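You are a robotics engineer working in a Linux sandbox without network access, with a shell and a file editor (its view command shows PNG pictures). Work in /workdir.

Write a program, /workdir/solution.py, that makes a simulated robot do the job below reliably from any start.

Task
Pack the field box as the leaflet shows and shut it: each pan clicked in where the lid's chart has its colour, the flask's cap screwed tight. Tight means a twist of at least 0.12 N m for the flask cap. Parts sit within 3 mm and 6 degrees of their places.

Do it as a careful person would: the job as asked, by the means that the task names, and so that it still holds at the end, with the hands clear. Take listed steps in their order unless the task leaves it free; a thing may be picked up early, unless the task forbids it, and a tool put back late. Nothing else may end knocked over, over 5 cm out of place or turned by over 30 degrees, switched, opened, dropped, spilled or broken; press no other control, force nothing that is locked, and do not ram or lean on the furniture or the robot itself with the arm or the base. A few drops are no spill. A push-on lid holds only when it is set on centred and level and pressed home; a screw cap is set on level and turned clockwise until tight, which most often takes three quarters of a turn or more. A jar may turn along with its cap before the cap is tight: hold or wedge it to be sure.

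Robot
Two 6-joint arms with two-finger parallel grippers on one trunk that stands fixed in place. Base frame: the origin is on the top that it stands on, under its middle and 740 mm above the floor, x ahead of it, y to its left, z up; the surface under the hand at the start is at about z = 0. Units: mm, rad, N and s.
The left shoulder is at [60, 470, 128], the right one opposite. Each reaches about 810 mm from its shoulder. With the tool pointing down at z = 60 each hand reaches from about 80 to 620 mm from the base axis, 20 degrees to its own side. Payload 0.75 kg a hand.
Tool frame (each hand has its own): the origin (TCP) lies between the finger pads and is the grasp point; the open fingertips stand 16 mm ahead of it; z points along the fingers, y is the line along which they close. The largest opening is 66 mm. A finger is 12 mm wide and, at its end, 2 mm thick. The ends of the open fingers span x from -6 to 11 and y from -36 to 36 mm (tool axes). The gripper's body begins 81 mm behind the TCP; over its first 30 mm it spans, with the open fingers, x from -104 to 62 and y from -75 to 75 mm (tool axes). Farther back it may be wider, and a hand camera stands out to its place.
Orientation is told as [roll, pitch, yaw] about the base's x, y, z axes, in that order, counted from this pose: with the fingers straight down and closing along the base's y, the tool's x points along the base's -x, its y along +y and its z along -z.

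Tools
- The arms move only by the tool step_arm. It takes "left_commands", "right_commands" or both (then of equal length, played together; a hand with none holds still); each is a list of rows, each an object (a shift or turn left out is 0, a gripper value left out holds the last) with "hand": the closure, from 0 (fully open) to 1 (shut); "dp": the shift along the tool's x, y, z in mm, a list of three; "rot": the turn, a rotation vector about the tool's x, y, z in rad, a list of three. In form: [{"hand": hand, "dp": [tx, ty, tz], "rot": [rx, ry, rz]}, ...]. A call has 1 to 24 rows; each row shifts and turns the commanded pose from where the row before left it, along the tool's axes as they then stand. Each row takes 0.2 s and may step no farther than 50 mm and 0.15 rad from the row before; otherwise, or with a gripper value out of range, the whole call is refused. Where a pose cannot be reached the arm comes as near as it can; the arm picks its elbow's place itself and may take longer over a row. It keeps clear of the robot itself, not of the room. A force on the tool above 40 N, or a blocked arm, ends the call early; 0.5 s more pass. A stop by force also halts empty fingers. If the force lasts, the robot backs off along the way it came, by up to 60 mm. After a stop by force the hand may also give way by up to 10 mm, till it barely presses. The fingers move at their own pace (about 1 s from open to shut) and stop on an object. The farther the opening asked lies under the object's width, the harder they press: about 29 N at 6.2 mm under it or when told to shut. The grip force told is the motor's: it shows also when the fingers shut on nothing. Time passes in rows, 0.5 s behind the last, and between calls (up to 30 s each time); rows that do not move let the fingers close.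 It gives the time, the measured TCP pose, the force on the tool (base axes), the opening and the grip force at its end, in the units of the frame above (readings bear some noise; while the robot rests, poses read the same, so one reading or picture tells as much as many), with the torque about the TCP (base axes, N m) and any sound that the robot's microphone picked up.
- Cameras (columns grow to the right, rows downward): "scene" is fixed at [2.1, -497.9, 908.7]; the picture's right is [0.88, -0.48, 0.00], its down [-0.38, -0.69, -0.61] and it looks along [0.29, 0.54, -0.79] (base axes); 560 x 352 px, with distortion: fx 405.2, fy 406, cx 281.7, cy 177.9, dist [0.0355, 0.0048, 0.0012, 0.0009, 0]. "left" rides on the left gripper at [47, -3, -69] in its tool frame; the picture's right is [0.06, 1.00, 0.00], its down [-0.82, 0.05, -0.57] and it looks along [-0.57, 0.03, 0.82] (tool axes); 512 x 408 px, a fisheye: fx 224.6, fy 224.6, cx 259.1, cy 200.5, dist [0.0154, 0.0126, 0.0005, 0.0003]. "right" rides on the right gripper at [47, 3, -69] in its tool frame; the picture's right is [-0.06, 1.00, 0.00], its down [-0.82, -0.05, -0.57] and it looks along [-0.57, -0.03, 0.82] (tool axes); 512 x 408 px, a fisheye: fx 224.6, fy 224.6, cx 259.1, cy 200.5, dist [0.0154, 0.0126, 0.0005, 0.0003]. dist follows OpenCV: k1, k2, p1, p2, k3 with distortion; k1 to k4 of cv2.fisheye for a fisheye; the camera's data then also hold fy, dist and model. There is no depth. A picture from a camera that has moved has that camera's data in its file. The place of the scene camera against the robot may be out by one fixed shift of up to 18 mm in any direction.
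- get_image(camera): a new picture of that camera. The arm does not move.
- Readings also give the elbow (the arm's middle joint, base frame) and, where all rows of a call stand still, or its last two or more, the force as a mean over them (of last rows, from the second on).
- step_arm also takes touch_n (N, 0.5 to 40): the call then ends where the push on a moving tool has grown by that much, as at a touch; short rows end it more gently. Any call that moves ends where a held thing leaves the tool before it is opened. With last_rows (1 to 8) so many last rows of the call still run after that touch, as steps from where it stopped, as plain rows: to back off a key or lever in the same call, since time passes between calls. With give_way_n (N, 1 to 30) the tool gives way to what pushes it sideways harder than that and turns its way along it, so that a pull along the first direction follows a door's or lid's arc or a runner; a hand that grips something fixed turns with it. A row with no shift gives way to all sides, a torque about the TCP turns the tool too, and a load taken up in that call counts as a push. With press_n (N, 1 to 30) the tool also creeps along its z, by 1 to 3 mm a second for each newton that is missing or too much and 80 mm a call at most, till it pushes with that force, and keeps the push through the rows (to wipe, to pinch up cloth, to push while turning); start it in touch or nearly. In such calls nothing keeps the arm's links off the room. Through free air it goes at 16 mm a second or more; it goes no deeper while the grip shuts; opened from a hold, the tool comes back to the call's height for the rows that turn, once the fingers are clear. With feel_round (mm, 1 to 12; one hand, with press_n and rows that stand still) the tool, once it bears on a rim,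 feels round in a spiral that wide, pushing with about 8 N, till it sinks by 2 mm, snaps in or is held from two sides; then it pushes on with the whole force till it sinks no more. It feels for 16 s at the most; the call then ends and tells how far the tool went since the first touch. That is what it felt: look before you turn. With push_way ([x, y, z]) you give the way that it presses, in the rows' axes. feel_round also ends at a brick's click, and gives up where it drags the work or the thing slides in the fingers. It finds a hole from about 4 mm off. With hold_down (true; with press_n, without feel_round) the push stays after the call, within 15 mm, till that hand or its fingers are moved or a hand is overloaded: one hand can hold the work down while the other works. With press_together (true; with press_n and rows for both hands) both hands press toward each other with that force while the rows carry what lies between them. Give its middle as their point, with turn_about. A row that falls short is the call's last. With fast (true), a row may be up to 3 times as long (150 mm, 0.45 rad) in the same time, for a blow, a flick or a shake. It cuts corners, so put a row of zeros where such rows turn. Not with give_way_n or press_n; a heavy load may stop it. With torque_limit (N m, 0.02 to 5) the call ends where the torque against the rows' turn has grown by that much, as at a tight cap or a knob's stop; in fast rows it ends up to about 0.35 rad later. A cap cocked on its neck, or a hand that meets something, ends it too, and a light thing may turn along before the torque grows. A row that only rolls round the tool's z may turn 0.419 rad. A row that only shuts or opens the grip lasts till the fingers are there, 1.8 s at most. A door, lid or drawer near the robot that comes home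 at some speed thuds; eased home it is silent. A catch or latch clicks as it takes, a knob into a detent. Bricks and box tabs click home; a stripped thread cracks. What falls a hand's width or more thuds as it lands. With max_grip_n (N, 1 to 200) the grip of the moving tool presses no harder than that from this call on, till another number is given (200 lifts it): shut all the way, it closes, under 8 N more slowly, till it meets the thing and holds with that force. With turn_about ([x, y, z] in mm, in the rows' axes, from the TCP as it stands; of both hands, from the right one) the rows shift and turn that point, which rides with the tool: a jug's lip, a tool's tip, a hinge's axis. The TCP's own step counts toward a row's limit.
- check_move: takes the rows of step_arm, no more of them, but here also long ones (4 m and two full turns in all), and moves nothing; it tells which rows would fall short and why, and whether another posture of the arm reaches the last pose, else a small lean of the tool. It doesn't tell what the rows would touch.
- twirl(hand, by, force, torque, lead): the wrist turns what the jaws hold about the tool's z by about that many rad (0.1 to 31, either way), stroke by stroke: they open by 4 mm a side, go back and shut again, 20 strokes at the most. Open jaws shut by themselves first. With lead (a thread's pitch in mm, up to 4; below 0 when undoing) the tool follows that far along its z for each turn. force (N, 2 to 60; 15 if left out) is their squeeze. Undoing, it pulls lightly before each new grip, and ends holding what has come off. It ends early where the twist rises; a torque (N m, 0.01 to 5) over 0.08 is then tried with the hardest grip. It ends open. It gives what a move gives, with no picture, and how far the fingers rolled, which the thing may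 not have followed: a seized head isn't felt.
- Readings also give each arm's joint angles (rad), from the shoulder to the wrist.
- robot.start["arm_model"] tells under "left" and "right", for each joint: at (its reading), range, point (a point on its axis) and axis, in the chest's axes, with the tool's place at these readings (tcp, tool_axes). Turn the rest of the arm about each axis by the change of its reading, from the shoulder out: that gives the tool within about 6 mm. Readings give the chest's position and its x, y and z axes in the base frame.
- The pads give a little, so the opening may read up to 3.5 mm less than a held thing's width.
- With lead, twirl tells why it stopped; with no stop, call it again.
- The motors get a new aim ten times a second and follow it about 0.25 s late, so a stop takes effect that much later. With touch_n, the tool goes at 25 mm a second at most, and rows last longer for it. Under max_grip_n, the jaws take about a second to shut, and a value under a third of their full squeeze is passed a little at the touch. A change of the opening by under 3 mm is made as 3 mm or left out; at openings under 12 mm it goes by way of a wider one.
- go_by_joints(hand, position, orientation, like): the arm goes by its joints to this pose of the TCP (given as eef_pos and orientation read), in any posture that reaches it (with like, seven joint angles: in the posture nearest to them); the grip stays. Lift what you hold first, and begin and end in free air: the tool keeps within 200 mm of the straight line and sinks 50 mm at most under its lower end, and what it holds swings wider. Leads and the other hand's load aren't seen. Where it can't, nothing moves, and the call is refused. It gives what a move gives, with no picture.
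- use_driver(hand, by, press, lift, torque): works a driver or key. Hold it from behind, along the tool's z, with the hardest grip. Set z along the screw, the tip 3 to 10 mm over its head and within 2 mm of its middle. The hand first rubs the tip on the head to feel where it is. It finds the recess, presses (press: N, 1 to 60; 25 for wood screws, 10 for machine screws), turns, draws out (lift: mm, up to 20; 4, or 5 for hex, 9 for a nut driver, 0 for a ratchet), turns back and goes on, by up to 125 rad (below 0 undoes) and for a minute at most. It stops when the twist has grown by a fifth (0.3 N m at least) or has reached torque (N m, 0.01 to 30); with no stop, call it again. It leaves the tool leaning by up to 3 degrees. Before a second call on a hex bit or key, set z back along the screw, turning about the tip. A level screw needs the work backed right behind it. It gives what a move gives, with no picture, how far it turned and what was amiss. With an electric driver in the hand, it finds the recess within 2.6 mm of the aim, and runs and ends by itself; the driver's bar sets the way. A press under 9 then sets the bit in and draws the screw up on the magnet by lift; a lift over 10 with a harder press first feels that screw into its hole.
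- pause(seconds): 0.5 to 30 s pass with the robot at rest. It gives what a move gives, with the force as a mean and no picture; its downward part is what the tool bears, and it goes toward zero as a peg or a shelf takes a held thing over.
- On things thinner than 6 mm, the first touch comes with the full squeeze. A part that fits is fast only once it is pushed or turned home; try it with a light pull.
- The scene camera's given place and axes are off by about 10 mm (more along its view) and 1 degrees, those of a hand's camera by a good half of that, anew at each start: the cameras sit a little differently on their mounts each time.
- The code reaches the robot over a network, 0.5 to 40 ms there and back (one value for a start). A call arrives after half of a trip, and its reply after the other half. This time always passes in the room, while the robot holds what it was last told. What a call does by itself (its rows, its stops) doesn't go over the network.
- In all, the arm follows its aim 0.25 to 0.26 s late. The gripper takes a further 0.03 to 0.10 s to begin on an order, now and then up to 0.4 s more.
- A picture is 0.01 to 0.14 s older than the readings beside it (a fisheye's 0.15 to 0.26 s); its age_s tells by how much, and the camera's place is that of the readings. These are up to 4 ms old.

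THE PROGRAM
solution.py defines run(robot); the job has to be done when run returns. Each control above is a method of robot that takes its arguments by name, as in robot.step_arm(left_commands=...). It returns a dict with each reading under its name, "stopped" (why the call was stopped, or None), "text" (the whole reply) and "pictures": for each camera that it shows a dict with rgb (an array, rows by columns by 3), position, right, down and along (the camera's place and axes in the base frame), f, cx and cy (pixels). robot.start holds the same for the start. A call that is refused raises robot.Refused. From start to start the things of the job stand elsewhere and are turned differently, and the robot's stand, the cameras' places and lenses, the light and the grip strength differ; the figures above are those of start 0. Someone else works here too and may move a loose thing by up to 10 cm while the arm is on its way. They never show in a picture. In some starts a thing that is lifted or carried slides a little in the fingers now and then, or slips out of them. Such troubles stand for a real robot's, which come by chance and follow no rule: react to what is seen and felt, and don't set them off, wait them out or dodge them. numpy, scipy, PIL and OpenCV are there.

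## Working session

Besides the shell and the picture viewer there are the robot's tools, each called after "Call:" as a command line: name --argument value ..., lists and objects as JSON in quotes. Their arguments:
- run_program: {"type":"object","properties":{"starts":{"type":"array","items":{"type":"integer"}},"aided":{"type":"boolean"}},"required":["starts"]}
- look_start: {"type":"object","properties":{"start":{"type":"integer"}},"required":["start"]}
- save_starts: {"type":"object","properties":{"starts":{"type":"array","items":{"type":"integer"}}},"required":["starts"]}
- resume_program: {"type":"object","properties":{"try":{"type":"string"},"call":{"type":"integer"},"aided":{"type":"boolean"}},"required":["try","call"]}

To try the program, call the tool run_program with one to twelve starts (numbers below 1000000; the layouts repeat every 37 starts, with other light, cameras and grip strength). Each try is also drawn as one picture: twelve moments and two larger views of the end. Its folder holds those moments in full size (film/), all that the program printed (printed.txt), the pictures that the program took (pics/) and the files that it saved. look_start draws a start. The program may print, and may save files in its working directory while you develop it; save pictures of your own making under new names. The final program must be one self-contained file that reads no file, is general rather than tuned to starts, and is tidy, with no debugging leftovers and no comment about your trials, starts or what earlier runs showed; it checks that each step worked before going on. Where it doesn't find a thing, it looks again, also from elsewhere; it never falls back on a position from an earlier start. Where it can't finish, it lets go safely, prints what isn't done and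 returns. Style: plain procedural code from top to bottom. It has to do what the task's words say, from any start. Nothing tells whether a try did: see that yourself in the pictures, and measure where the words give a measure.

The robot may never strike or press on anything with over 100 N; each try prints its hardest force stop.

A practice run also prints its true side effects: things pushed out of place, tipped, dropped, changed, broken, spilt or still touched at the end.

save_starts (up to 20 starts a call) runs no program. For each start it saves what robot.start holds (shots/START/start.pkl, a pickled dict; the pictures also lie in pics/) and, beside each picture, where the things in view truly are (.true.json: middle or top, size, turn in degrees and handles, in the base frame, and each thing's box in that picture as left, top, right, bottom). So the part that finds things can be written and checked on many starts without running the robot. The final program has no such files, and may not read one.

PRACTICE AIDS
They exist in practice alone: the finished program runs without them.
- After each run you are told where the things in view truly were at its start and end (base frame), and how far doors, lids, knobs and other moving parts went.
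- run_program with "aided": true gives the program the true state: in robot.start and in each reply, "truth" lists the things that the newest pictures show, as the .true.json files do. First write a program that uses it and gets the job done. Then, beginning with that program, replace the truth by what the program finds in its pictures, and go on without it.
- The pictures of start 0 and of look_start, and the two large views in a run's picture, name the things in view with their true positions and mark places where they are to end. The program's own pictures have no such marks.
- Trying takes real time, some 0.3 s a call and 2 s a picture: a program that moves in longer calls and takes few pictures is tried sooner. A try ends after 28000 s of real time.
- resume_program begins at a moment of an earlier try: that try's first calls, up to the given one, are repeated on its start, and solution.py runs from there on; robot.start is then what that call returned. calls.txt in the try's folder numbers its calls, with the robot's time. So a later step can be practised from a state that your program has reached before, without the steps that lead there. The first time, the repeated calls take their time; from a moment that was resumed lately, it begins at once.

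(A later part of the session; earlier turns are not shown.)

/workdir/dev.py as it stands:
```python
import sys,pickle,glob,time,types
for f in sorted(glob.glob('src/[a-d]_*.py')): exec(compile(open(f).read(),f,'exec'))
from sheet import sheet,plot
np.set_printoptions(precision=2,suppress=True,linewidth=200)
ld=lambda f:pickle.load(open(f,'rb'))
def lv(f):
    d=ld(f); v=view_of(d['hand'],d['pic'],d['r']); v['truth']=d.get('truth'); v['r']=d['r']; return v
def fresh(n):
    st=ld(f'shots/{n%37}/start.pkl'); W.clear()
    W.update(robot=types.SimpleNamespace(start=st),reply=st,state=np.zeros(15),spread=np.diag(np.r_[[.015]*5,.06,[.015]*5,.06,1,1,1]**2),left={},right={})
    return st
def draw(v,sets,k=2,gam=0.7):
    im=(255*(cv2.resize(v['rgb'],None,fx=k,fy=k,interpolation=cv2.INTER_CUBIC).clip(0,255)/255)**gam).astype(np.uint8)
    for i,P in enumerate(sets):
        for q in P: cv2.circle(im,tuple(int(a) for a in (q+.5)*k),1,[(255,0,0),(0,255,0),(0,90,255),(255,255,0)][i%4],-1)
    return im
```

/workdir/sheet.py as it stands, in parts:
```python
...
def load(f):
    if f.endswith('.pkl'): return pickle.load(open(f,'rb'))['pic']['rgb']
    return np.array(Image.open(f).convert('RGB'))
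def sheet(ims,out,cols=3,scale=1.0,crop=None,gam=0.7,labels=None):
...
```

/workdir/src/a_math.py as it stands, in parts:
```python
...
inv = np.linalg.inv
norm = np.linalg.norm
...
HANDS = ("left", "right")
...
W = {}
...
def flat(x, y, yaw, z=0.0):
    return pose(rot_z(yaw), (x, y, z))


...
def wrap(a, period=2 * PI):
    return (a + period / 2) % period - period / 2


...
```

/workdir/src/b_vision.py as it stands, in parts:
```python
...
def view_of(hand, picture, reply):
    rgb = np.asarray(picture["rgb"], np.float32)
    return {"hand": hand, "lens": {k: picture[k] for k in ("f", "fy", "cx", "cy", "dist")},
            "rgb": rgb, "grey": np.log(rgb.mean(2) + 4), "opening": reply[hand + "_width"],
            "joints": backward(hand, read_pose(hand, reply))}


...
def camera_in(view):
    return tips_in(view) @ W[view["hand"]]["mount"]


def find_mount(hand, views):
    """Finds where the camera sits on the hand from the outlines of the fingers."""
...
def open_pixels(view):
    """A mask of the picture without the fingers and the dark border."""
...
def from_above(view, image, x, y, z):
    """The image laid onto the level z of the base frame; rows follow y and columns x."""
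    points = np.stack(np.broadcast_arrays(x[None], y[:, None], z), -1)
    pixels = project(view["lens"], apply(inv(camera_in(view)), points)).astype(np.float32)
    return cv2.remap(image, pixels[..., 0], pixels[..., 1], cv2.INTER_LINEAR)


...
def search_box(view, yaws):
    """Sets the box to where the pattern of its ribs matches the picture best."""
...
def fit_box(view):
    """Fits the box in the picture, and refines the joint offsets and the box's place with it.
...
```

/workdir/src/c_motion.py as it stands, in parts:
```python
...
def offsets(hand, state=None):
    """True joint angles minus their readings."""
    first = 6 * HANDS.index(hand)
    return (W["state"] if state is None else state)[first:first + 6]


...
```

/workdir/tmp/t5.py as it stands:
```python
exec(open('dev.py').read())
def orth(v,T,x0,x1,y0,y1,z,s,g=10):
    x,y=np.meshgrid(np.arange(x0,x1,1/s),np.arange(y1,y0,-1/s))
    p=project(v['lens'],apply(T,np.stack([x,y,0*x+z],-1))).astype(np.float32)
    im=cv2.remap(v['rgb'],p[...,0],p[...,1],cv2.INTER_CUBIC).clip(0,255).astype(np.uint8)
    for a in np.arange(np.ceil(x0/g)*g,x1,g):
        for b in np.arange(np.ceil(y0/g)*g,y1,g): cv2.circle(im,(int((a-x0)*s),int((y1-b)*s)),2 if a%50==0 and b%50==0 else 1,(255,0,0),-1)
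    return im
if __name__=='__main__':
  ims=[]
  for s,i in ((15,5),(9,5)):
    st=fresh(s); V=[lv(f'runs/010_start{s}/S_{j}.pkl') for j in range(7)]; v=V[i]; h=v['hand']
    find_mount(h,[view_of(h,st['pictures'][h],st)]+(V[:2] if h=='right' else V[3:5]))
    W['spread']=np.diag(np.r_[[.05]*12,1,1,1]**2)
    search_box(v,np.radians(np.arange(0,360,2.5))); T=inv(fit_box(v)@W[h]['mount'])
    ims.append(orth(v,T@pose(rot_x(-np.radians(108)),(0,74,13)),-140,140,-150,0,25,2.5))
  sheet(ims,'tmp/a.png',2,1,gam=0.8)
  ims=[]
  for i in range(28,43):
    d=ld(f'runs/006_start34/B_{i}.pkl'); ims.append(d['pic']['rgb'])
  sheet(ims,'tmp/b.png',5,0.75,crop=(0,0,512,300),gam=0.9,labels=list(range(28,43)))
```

View /workdir/tmp/a.png

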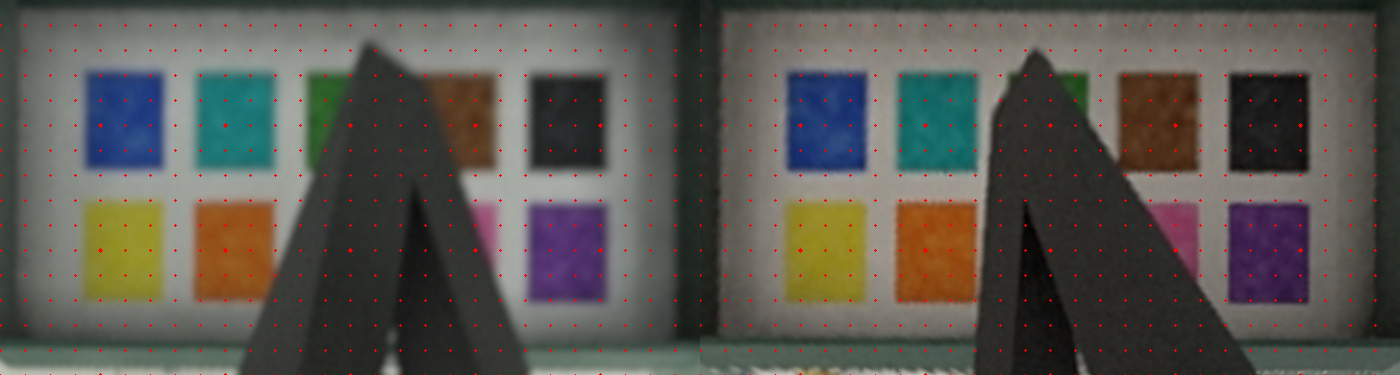

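View /workdir/tmp/b.png

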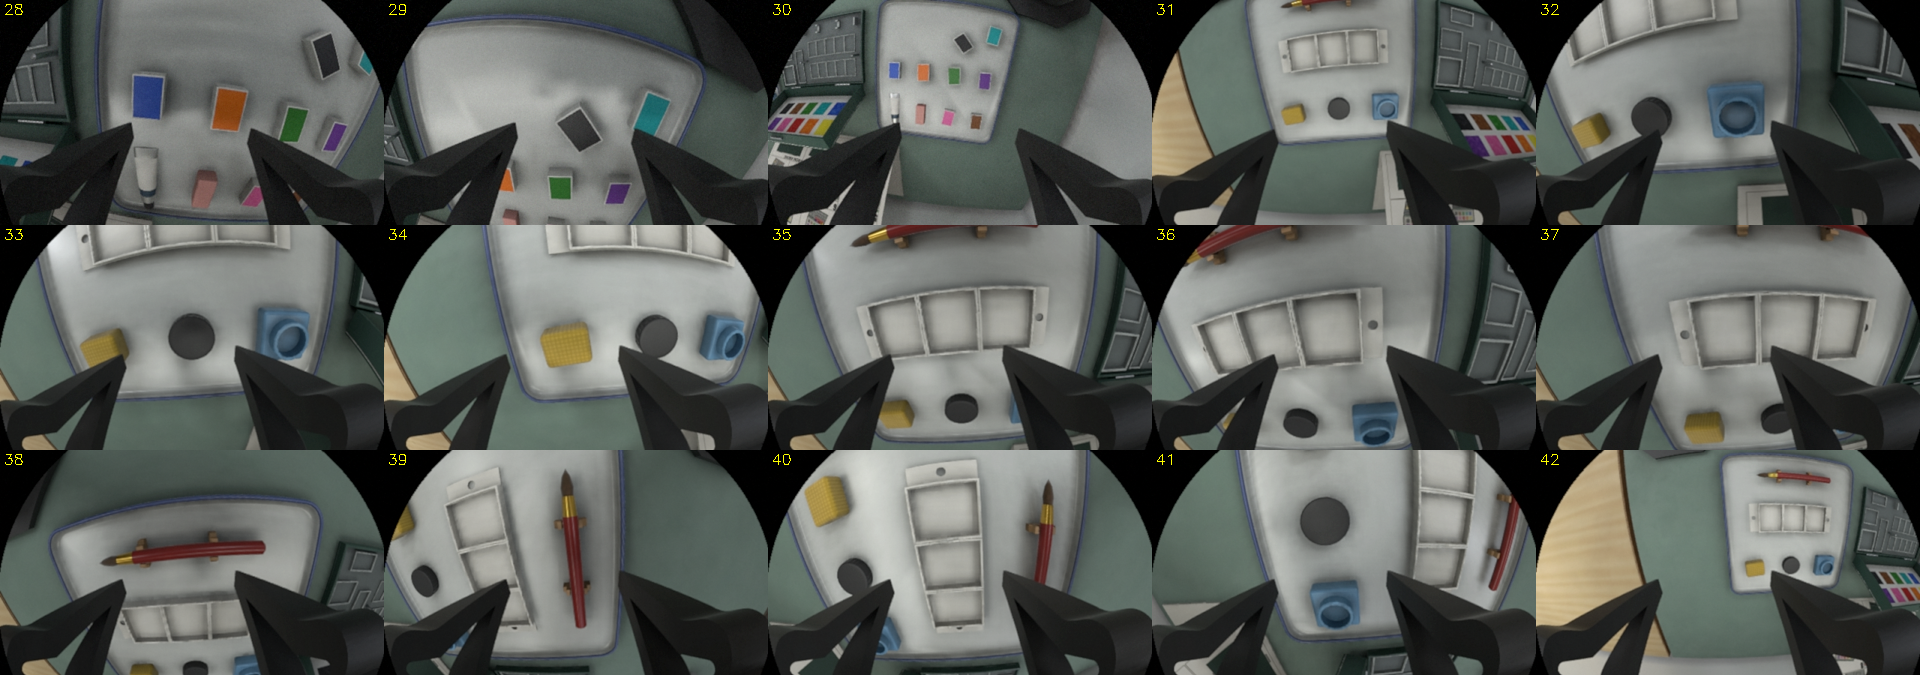

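```bash
cd /workdir; cat > tmp/t6.py <<'E'
src=open('tmp/t5.py').read(); exec(src[:src.index("if __name__")])
st=fresh(34)
def l34(i):
    d=ld(f'runs/006_start34/B_{i}.pkl'); h='left' if i<31 else 'right'; v=view_of(h,d['pic'],d['r']); v['truth']=d['truth']; return v
V=[l34(i) for i in range(43)]
find_mount('left',V[24:30]); find_mount('right',V[31:38])
W['spread']=np.diag(np.r_[[.02]*5,.08,[.02]*5,.08,1,1,1]**2)
search_box(V[0],np.radians(np.arange(0,360,2.5)))
for i in list(range(21))+[30]:
    r=fit_box(V[i]); 
print(offsets('left')*57.3,W['state'][12:],V[30]['fit'])
keep=W['state'][12:].copy()
print(search_box(V[42],np.radians(np.arange(-100,-75,2.))),W['state'][12:])
for i in (42,31,42,31): print(fit_box(V[i]) is not None,V[i]['fit'],offsets('right')*57.3,W['state'][12:])
if __name__=='__main__':
  def o(i,x,y,yaw,hx,hy,z,s=6): return orth(V[i],inv(camera_in(V[i]))@flat(x,y,np.radians(yaw)),-hx,hx,-hy,hy,z,s)
  a=[o(35,280,-271,-87,95,40,15,5),o(37,280,-271,-87,95,40,15,5),o(38,204,-275,-87,95,25,18,5),o(39,204,-275,-87,95,25,18,5)]
  sheet(a[:2],'tmp/a.png',2,1,gam=.9); A=load_('tmp/a.png') if 0 else cv2.imread('tmp/a.png'); sheet(a[2:],'tmp/a.png',2,1,gam=.8); B=cv2.imread('tmp/a.png')
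  sheet([o(32,370,-191,-87,38,38,22,5),o(41,370,-191,-87,38,38,22,5),o(33,374,-266,-87,38,38,16,5),o(34,379,-340,-82,38,38,26,5),o(27,300,338,-82,19,19,17,10)],'tmp/a.png',5,1,gam=.8); C=cv2.imread('tmp/a.png')
  sheet([o(28,384,227,3,47.5,20,12,5),o(24,384,227,3,47.5,20,12,5),o(24,384,282,0,47.5,20,20,5),o(28,384,282,0,47.5,20,20,5)],'tmp/a.png',4,1,gam=.8); D=cv2.imread('tmp/a.png')
  cv2.imwrite('tmp/a.png',np.vstack([A,B,C,D]))
E
python tmp/t6.py
```

```text
[-0.39  0.2   0.21 -0.85  0.88 -5.27] [251.74  16.08   4.72] (np.int64(44), 104, np.float64(0.31486805791896616), array([-0.61,  1.16, -0.61, -0.34, -0.42, -0.37]))
0.013653570786118507 [279.5   15.    -1.57]
True (np.int64(97), 100, np.float64(0.08754604207057501), array([-0.04, -0.2 , -0.63, -0.02,  0.41, -0.07])) [-0.03 -0.43 -0.57  0.12  0.44 -0.25] [279.71  21.45  -1.58]
True (np.int64(74), 136, np.float64(0.19336021518815147), array([-0.57, -0.55,  1.08,  0.16,  1.45, -1.4 ])) [-0.12 -0.01 -0.37  0.88  0.66 -0.63] [274.13  25.19  -1.58]
True (np.int64(104), 105, np.float64(0.10407814097038377), array([ 0.74, -0.01, -0.5 ,  0.12, -0.46,  0.85])) [-0.09 -0.02 -0.54  0.65  0.65 -0.69] [274.9   24.5   -1.58]
True (np.int64(73), 133, np.float64(0.18312565718996102), array([-0.51, -0.14,  0.42, -0.1 ,  0.84, -1.17])) [-0.1   0.14 -0.56  0.85  0.7  -0.81] [273.77  25.49  -1.58]
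```

View /workdir/tmp/a.png

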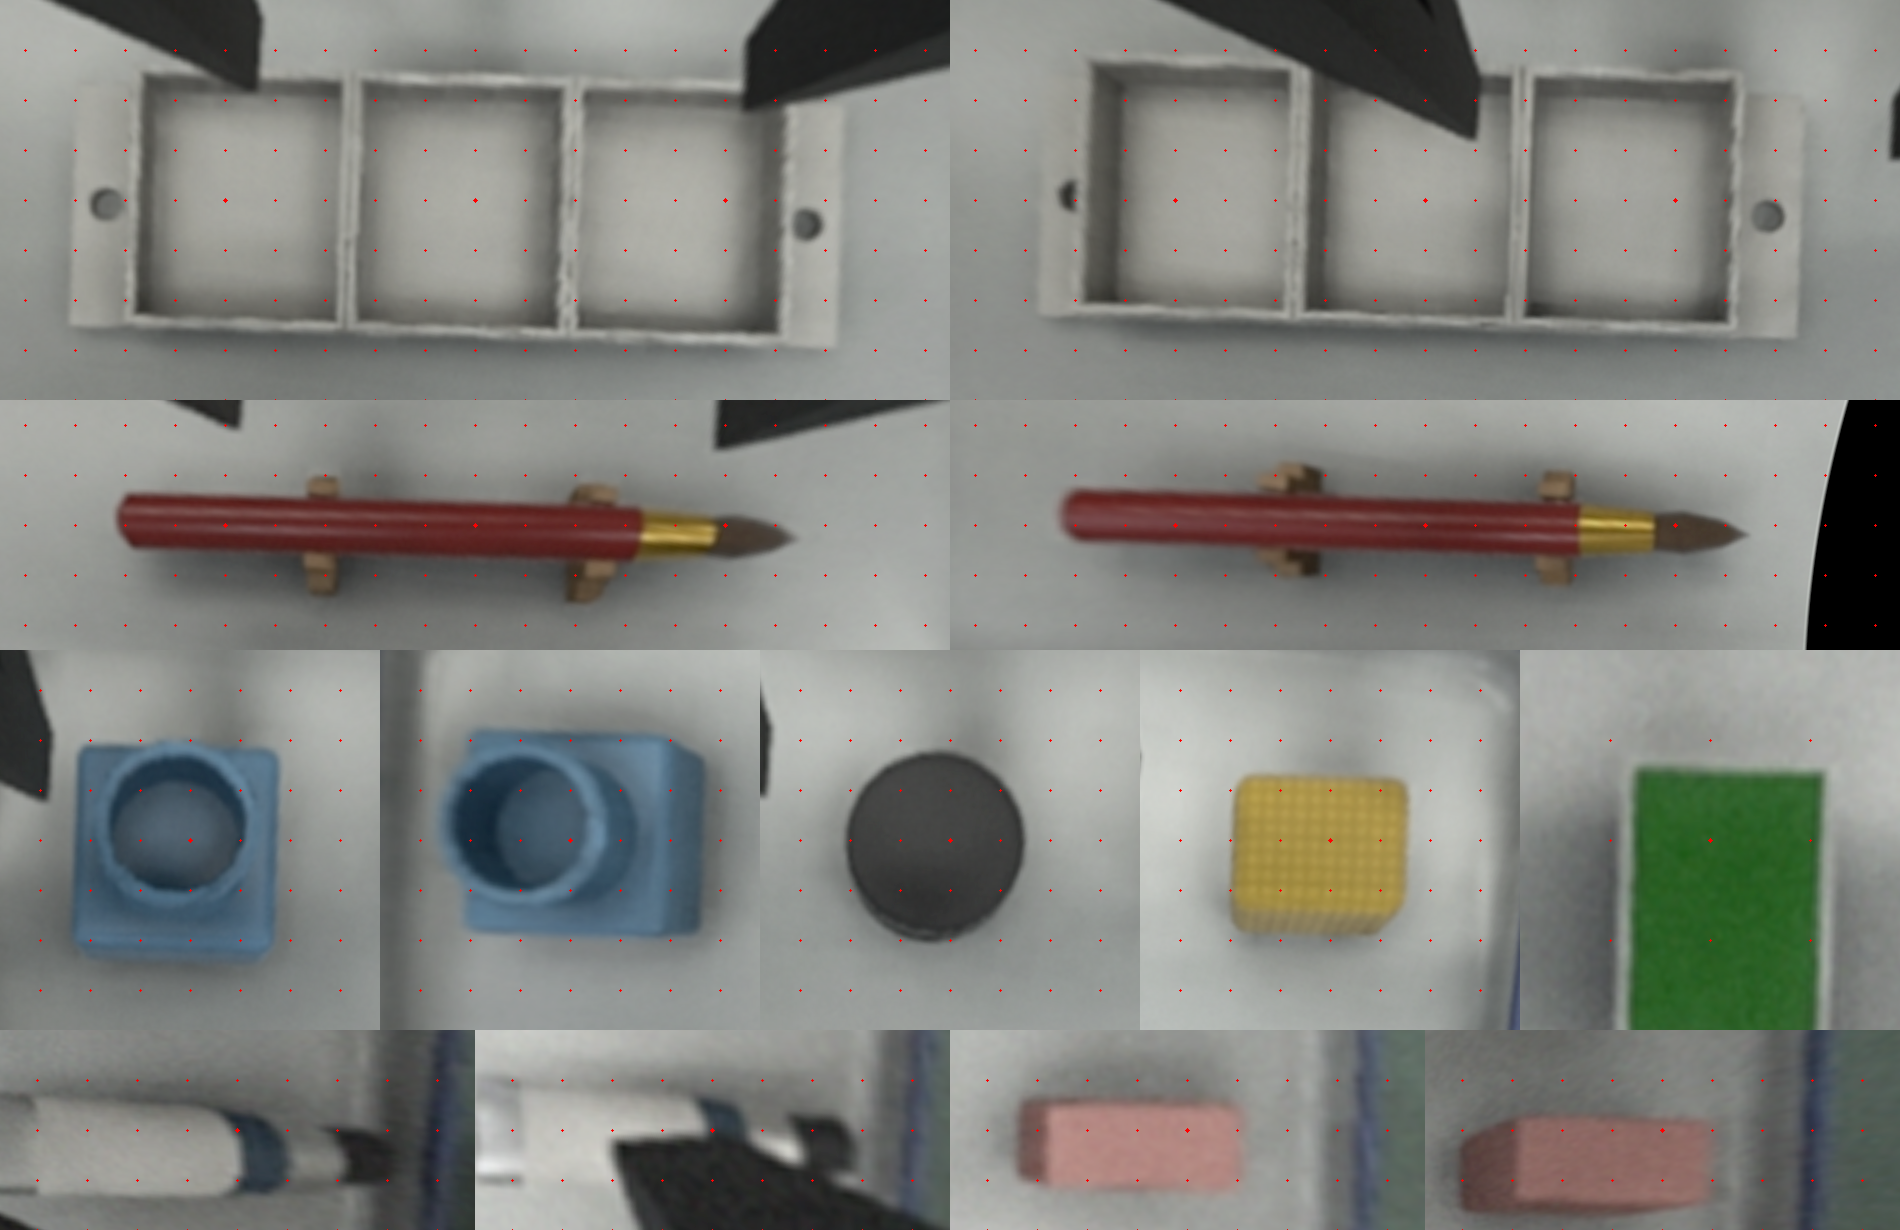

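```bash
cd /workdir; cat > tmp/t7.py <<'E'
exec(open('dev.py').read())
import json
from collections import defaultdict
def balanced(v):
    rgb=cv2.GaussianBlur(v['rgb'],(0,0),0.8)+3
    px=rgb[open_pixels(v)>0]; px=px[(px.max(1)<250)]
    ok=px[(px.min(1)>np.percentile(px.min(1),85))]
    cast=np.median(ok/ok.mean(1,keepdims=True),0)
    return rgb/cast,cast
D=defaultdict(list); casts=[]
def do(v,truth):
    b,c=balanced(v); casts.append(c)
    x,y=np.arange(40,520,1.),np.arange(-420,520,1.)
    o=from_above(v,b,x,y,17); op=from_above(v,open_pixels(v),x,y,17)>.99
    white=cv2.blur(cv2.dilate(o.min(2),np.ones((45,45))),(15,15))
    sat=1-o.min(2)/o.max(2).clip(1)
    green=(o[...,1]>=o.max(2))&(sat<.4)
    m=(((sat>.22)&~green)|(o.max(2)<.5*white)&~green)&op
    m=cv2.erode(m.astype(np.uint8),np.ones((7,7)))
    n,L,stt,cen=cv2.connectedComponentsWithStats(m)
    C=[(np.array([x[0]+cen[i,0],y[0]+cen[i,1]]),i) for i in range(1,n) if 60<stt[i,4]<1900]
    if not C: return
    P=np.array([c[0] for c in C]); T=[t for t in truth if not any(k in t['name'] for k in('box','tube','insert'))]
    if len(T)<2: return
    d=np.array([P[norm(P-t['centre'][:2],axis=1).argmin()]-t['centre'][:2] for t in T]); off=np.median(d,0)
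    for t in T:
        e=norm(P-off-t['centre'][:2],axis=1)
        if e.min()<(9 if 'brush' not in t['name'] else 25) and norm(off)<32:
            k=L==C[e.argmin()][1]; D[t['name']].append(np.median(o[k],0)/np.median(white[k]))
for s in range(37):
    st=fresh(s)
    for h in HANDS:
        v=view_of(h,st['pictures'][h],st); find_mount(h,[v]); do(v,json.load(open(glob.glob(f'shots/{s}/pics/*{h}.true.json')[0]))['things'])
    if s in (0,1,4,9,15,25):
        for i in range(7): v=lv(f'runs/010_start{s}/S_{i}.pkl'); do(v,v['truth'])
print(np.min(casts,0),np.max(casts,0))
for k,a in D.items():
    a=np.array(a); mx=a.max(1); c=a-a.mean(1,keepdims=True); hue=np.degrees(np.arctan2((c[:,1]-c[:,2])*.866,1.5*c[:,0])); hm=np.degrees(np.angle(np.exp(1j*np.radians(hue)).mean())); hue=hm+wrap(hue-hm,360); sat=1-a.min(1)/mx
    p=lambda z:np.percentile(z,[0,10,50,90,100])
    print('%-16s'%k,len(a),np.median(a,0),'hue',p(hue).round(),'sat',p(sat),'val',p(mx))
E
python tmp/t7.py
```

```text
[0.95 0.99 0.9 ] [1.1  1.03 1.04]
pink eraser      48 [1.01 0.73 0.7 ] hue [1. 4. 4. 5. 6.] sat [0.28 0.29 0.3  0.32 0.33] val [0.88 0.93 1.01 1.11 1.17]
tangerine pan    58 [1.18 0.63 0.34] hue [18. 18. 20. 22. 23.] sat [0.61 0.64 0.7  0.78 0.81] val [0.94 1.14 1.18 1.22 1.25]
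vermilion pan    27 [0.99 0.31 0.31] hue [-1. -0.  0.  1.  1.] sat [0.6  0.66 0.7  0.73 0.75] val [0.88 0.95 0.99 1.28 1.36]
opera pan        54 [1.17 0.58 0.88] hue [-34. -33. -30. -29.  18.] sat [0.42 0.45 0.49 0.53 0.54] val [0.59 1.01 1.17 1.23 1.26]
mauve pan        51 [0.57 0.36 0.78] hue [-93. -91. -89. -88. -87.] sat [0.44 0.45 0.54 0.57 0.6 ] val [0.66 0.74 0.78 0.8  0.83]
azure pan        55 [0.37 0.5  1.02] hue [-134. -133. -132. -131.   18.] sat [0.53 0.57 0.64 0.71 0.73] val [0.7  0.9  1.02 1.05 1.13]
lagoon pan       39 [0.25 0.8  0.84] hue [-178. -177. -177. -176. -176.] sat [0.59 0.64 0.69 0.73 0.77] val [0.69 0.8  0.84 0.88 0.91]
leaf green pan   48 [0.35 0.65 0.33] hue [114. 115. 116. 117. 271.] sat [0.42 0.44 0.49 0.57 0.6 ] val [0.6  0.62 0.65 0.67 0.78]
earth brown pan  54 [0.66 0.43 0.33] hue [-33.  17.  19.  21.  22.] sat [0.33 0.4  0.5  0.59 0.6 ] val [0.57 0.6  0.66 0.72 1.21]
water flask      3 [0.36 0.52 0.65] hue [-152. -152. -152. -151. -151.] sat [0.42 0.42 0.43 0.44 0.45] val [0.62 0.62 0.65 0.68 0.69]
lemon pan        31 [1.22 1.13 0.38] hue [53. 54. 55. 55. 56.] sat [0.55 0.64 0.69 0.71 0.72] val [1.02 1.03 1.22 1.49 1.7 ]
pocket brush     4 [0.69 0.28 0.27] hue [1. 1. 1. 2. 2.] sat [0.58 0.58 0.61 0.64 0.65] val [0.68 0.68 0.69 0.7  0.71]
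pocket sponge    3 [0.9  0.77 0.43] hue [45. 45. 45. 46. 46.] sat [0.48 0.49 0.52 0.54 0.55] val [0.87 0.88 0.9  0.9  0.91]
```

```bash
cd /workdir; cat > tmp/t8.py <<'E'
exec(open('dev.py').read())
ims=[]
for s in (0,9,15):
    st=fresh(s); V=[lv(f'runs/010_start{s}/S_{i}.pkl') for i in range(7)]
    find_mount('right',[view_of('right',st['pictures']['right'],st)]+V[:2]); find_mount('left',[view_of('left',st['pictures']['left'],st)]+V[3:5])
    W['spread']=np.diag(np.r_[[.03]*12,1,1,1]**2)
    for i in (5,2):
        k=W['state'][12:].copy(); search_box(V[i],np.radians(np.arange(0,360,2.5))); fit_box(V[i])
    x,y=np.arange(-60,720,1.25),np.arange(700,-650,-1.25); acc=0;wt=1e-9
    for v in (V[0],V[1],V[3],V[4]):
        c=camera_in(v)[:3,3]; w=from_above(v,open_pixels(v),x,y,6)/(1+((x[None]-c[0])**2+(y[:,None]-c[1])**2)/1e4)**8
        acc=acc+from_above(v,v['rgb'],x,y,6)*w[...,None]*1e12; wt=wt+w*1e12
    im=(acc/wt[...,None]).clip(0,255).astype(np.uint8)
    for a in range(-50,720,50):
        for b in range(-650,700,50): cv2.circle(im,(int((a+60)/1.25),int((700-b)/1.25)),3 if a%250==0 and b%250==0 else 1,(255,0,0),-1)
    ims.append(im)
sheet(ims,'tmp/a.png',3,1,gam=.75)
E
python tmp/t8.py
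```

```text
(no output)
```

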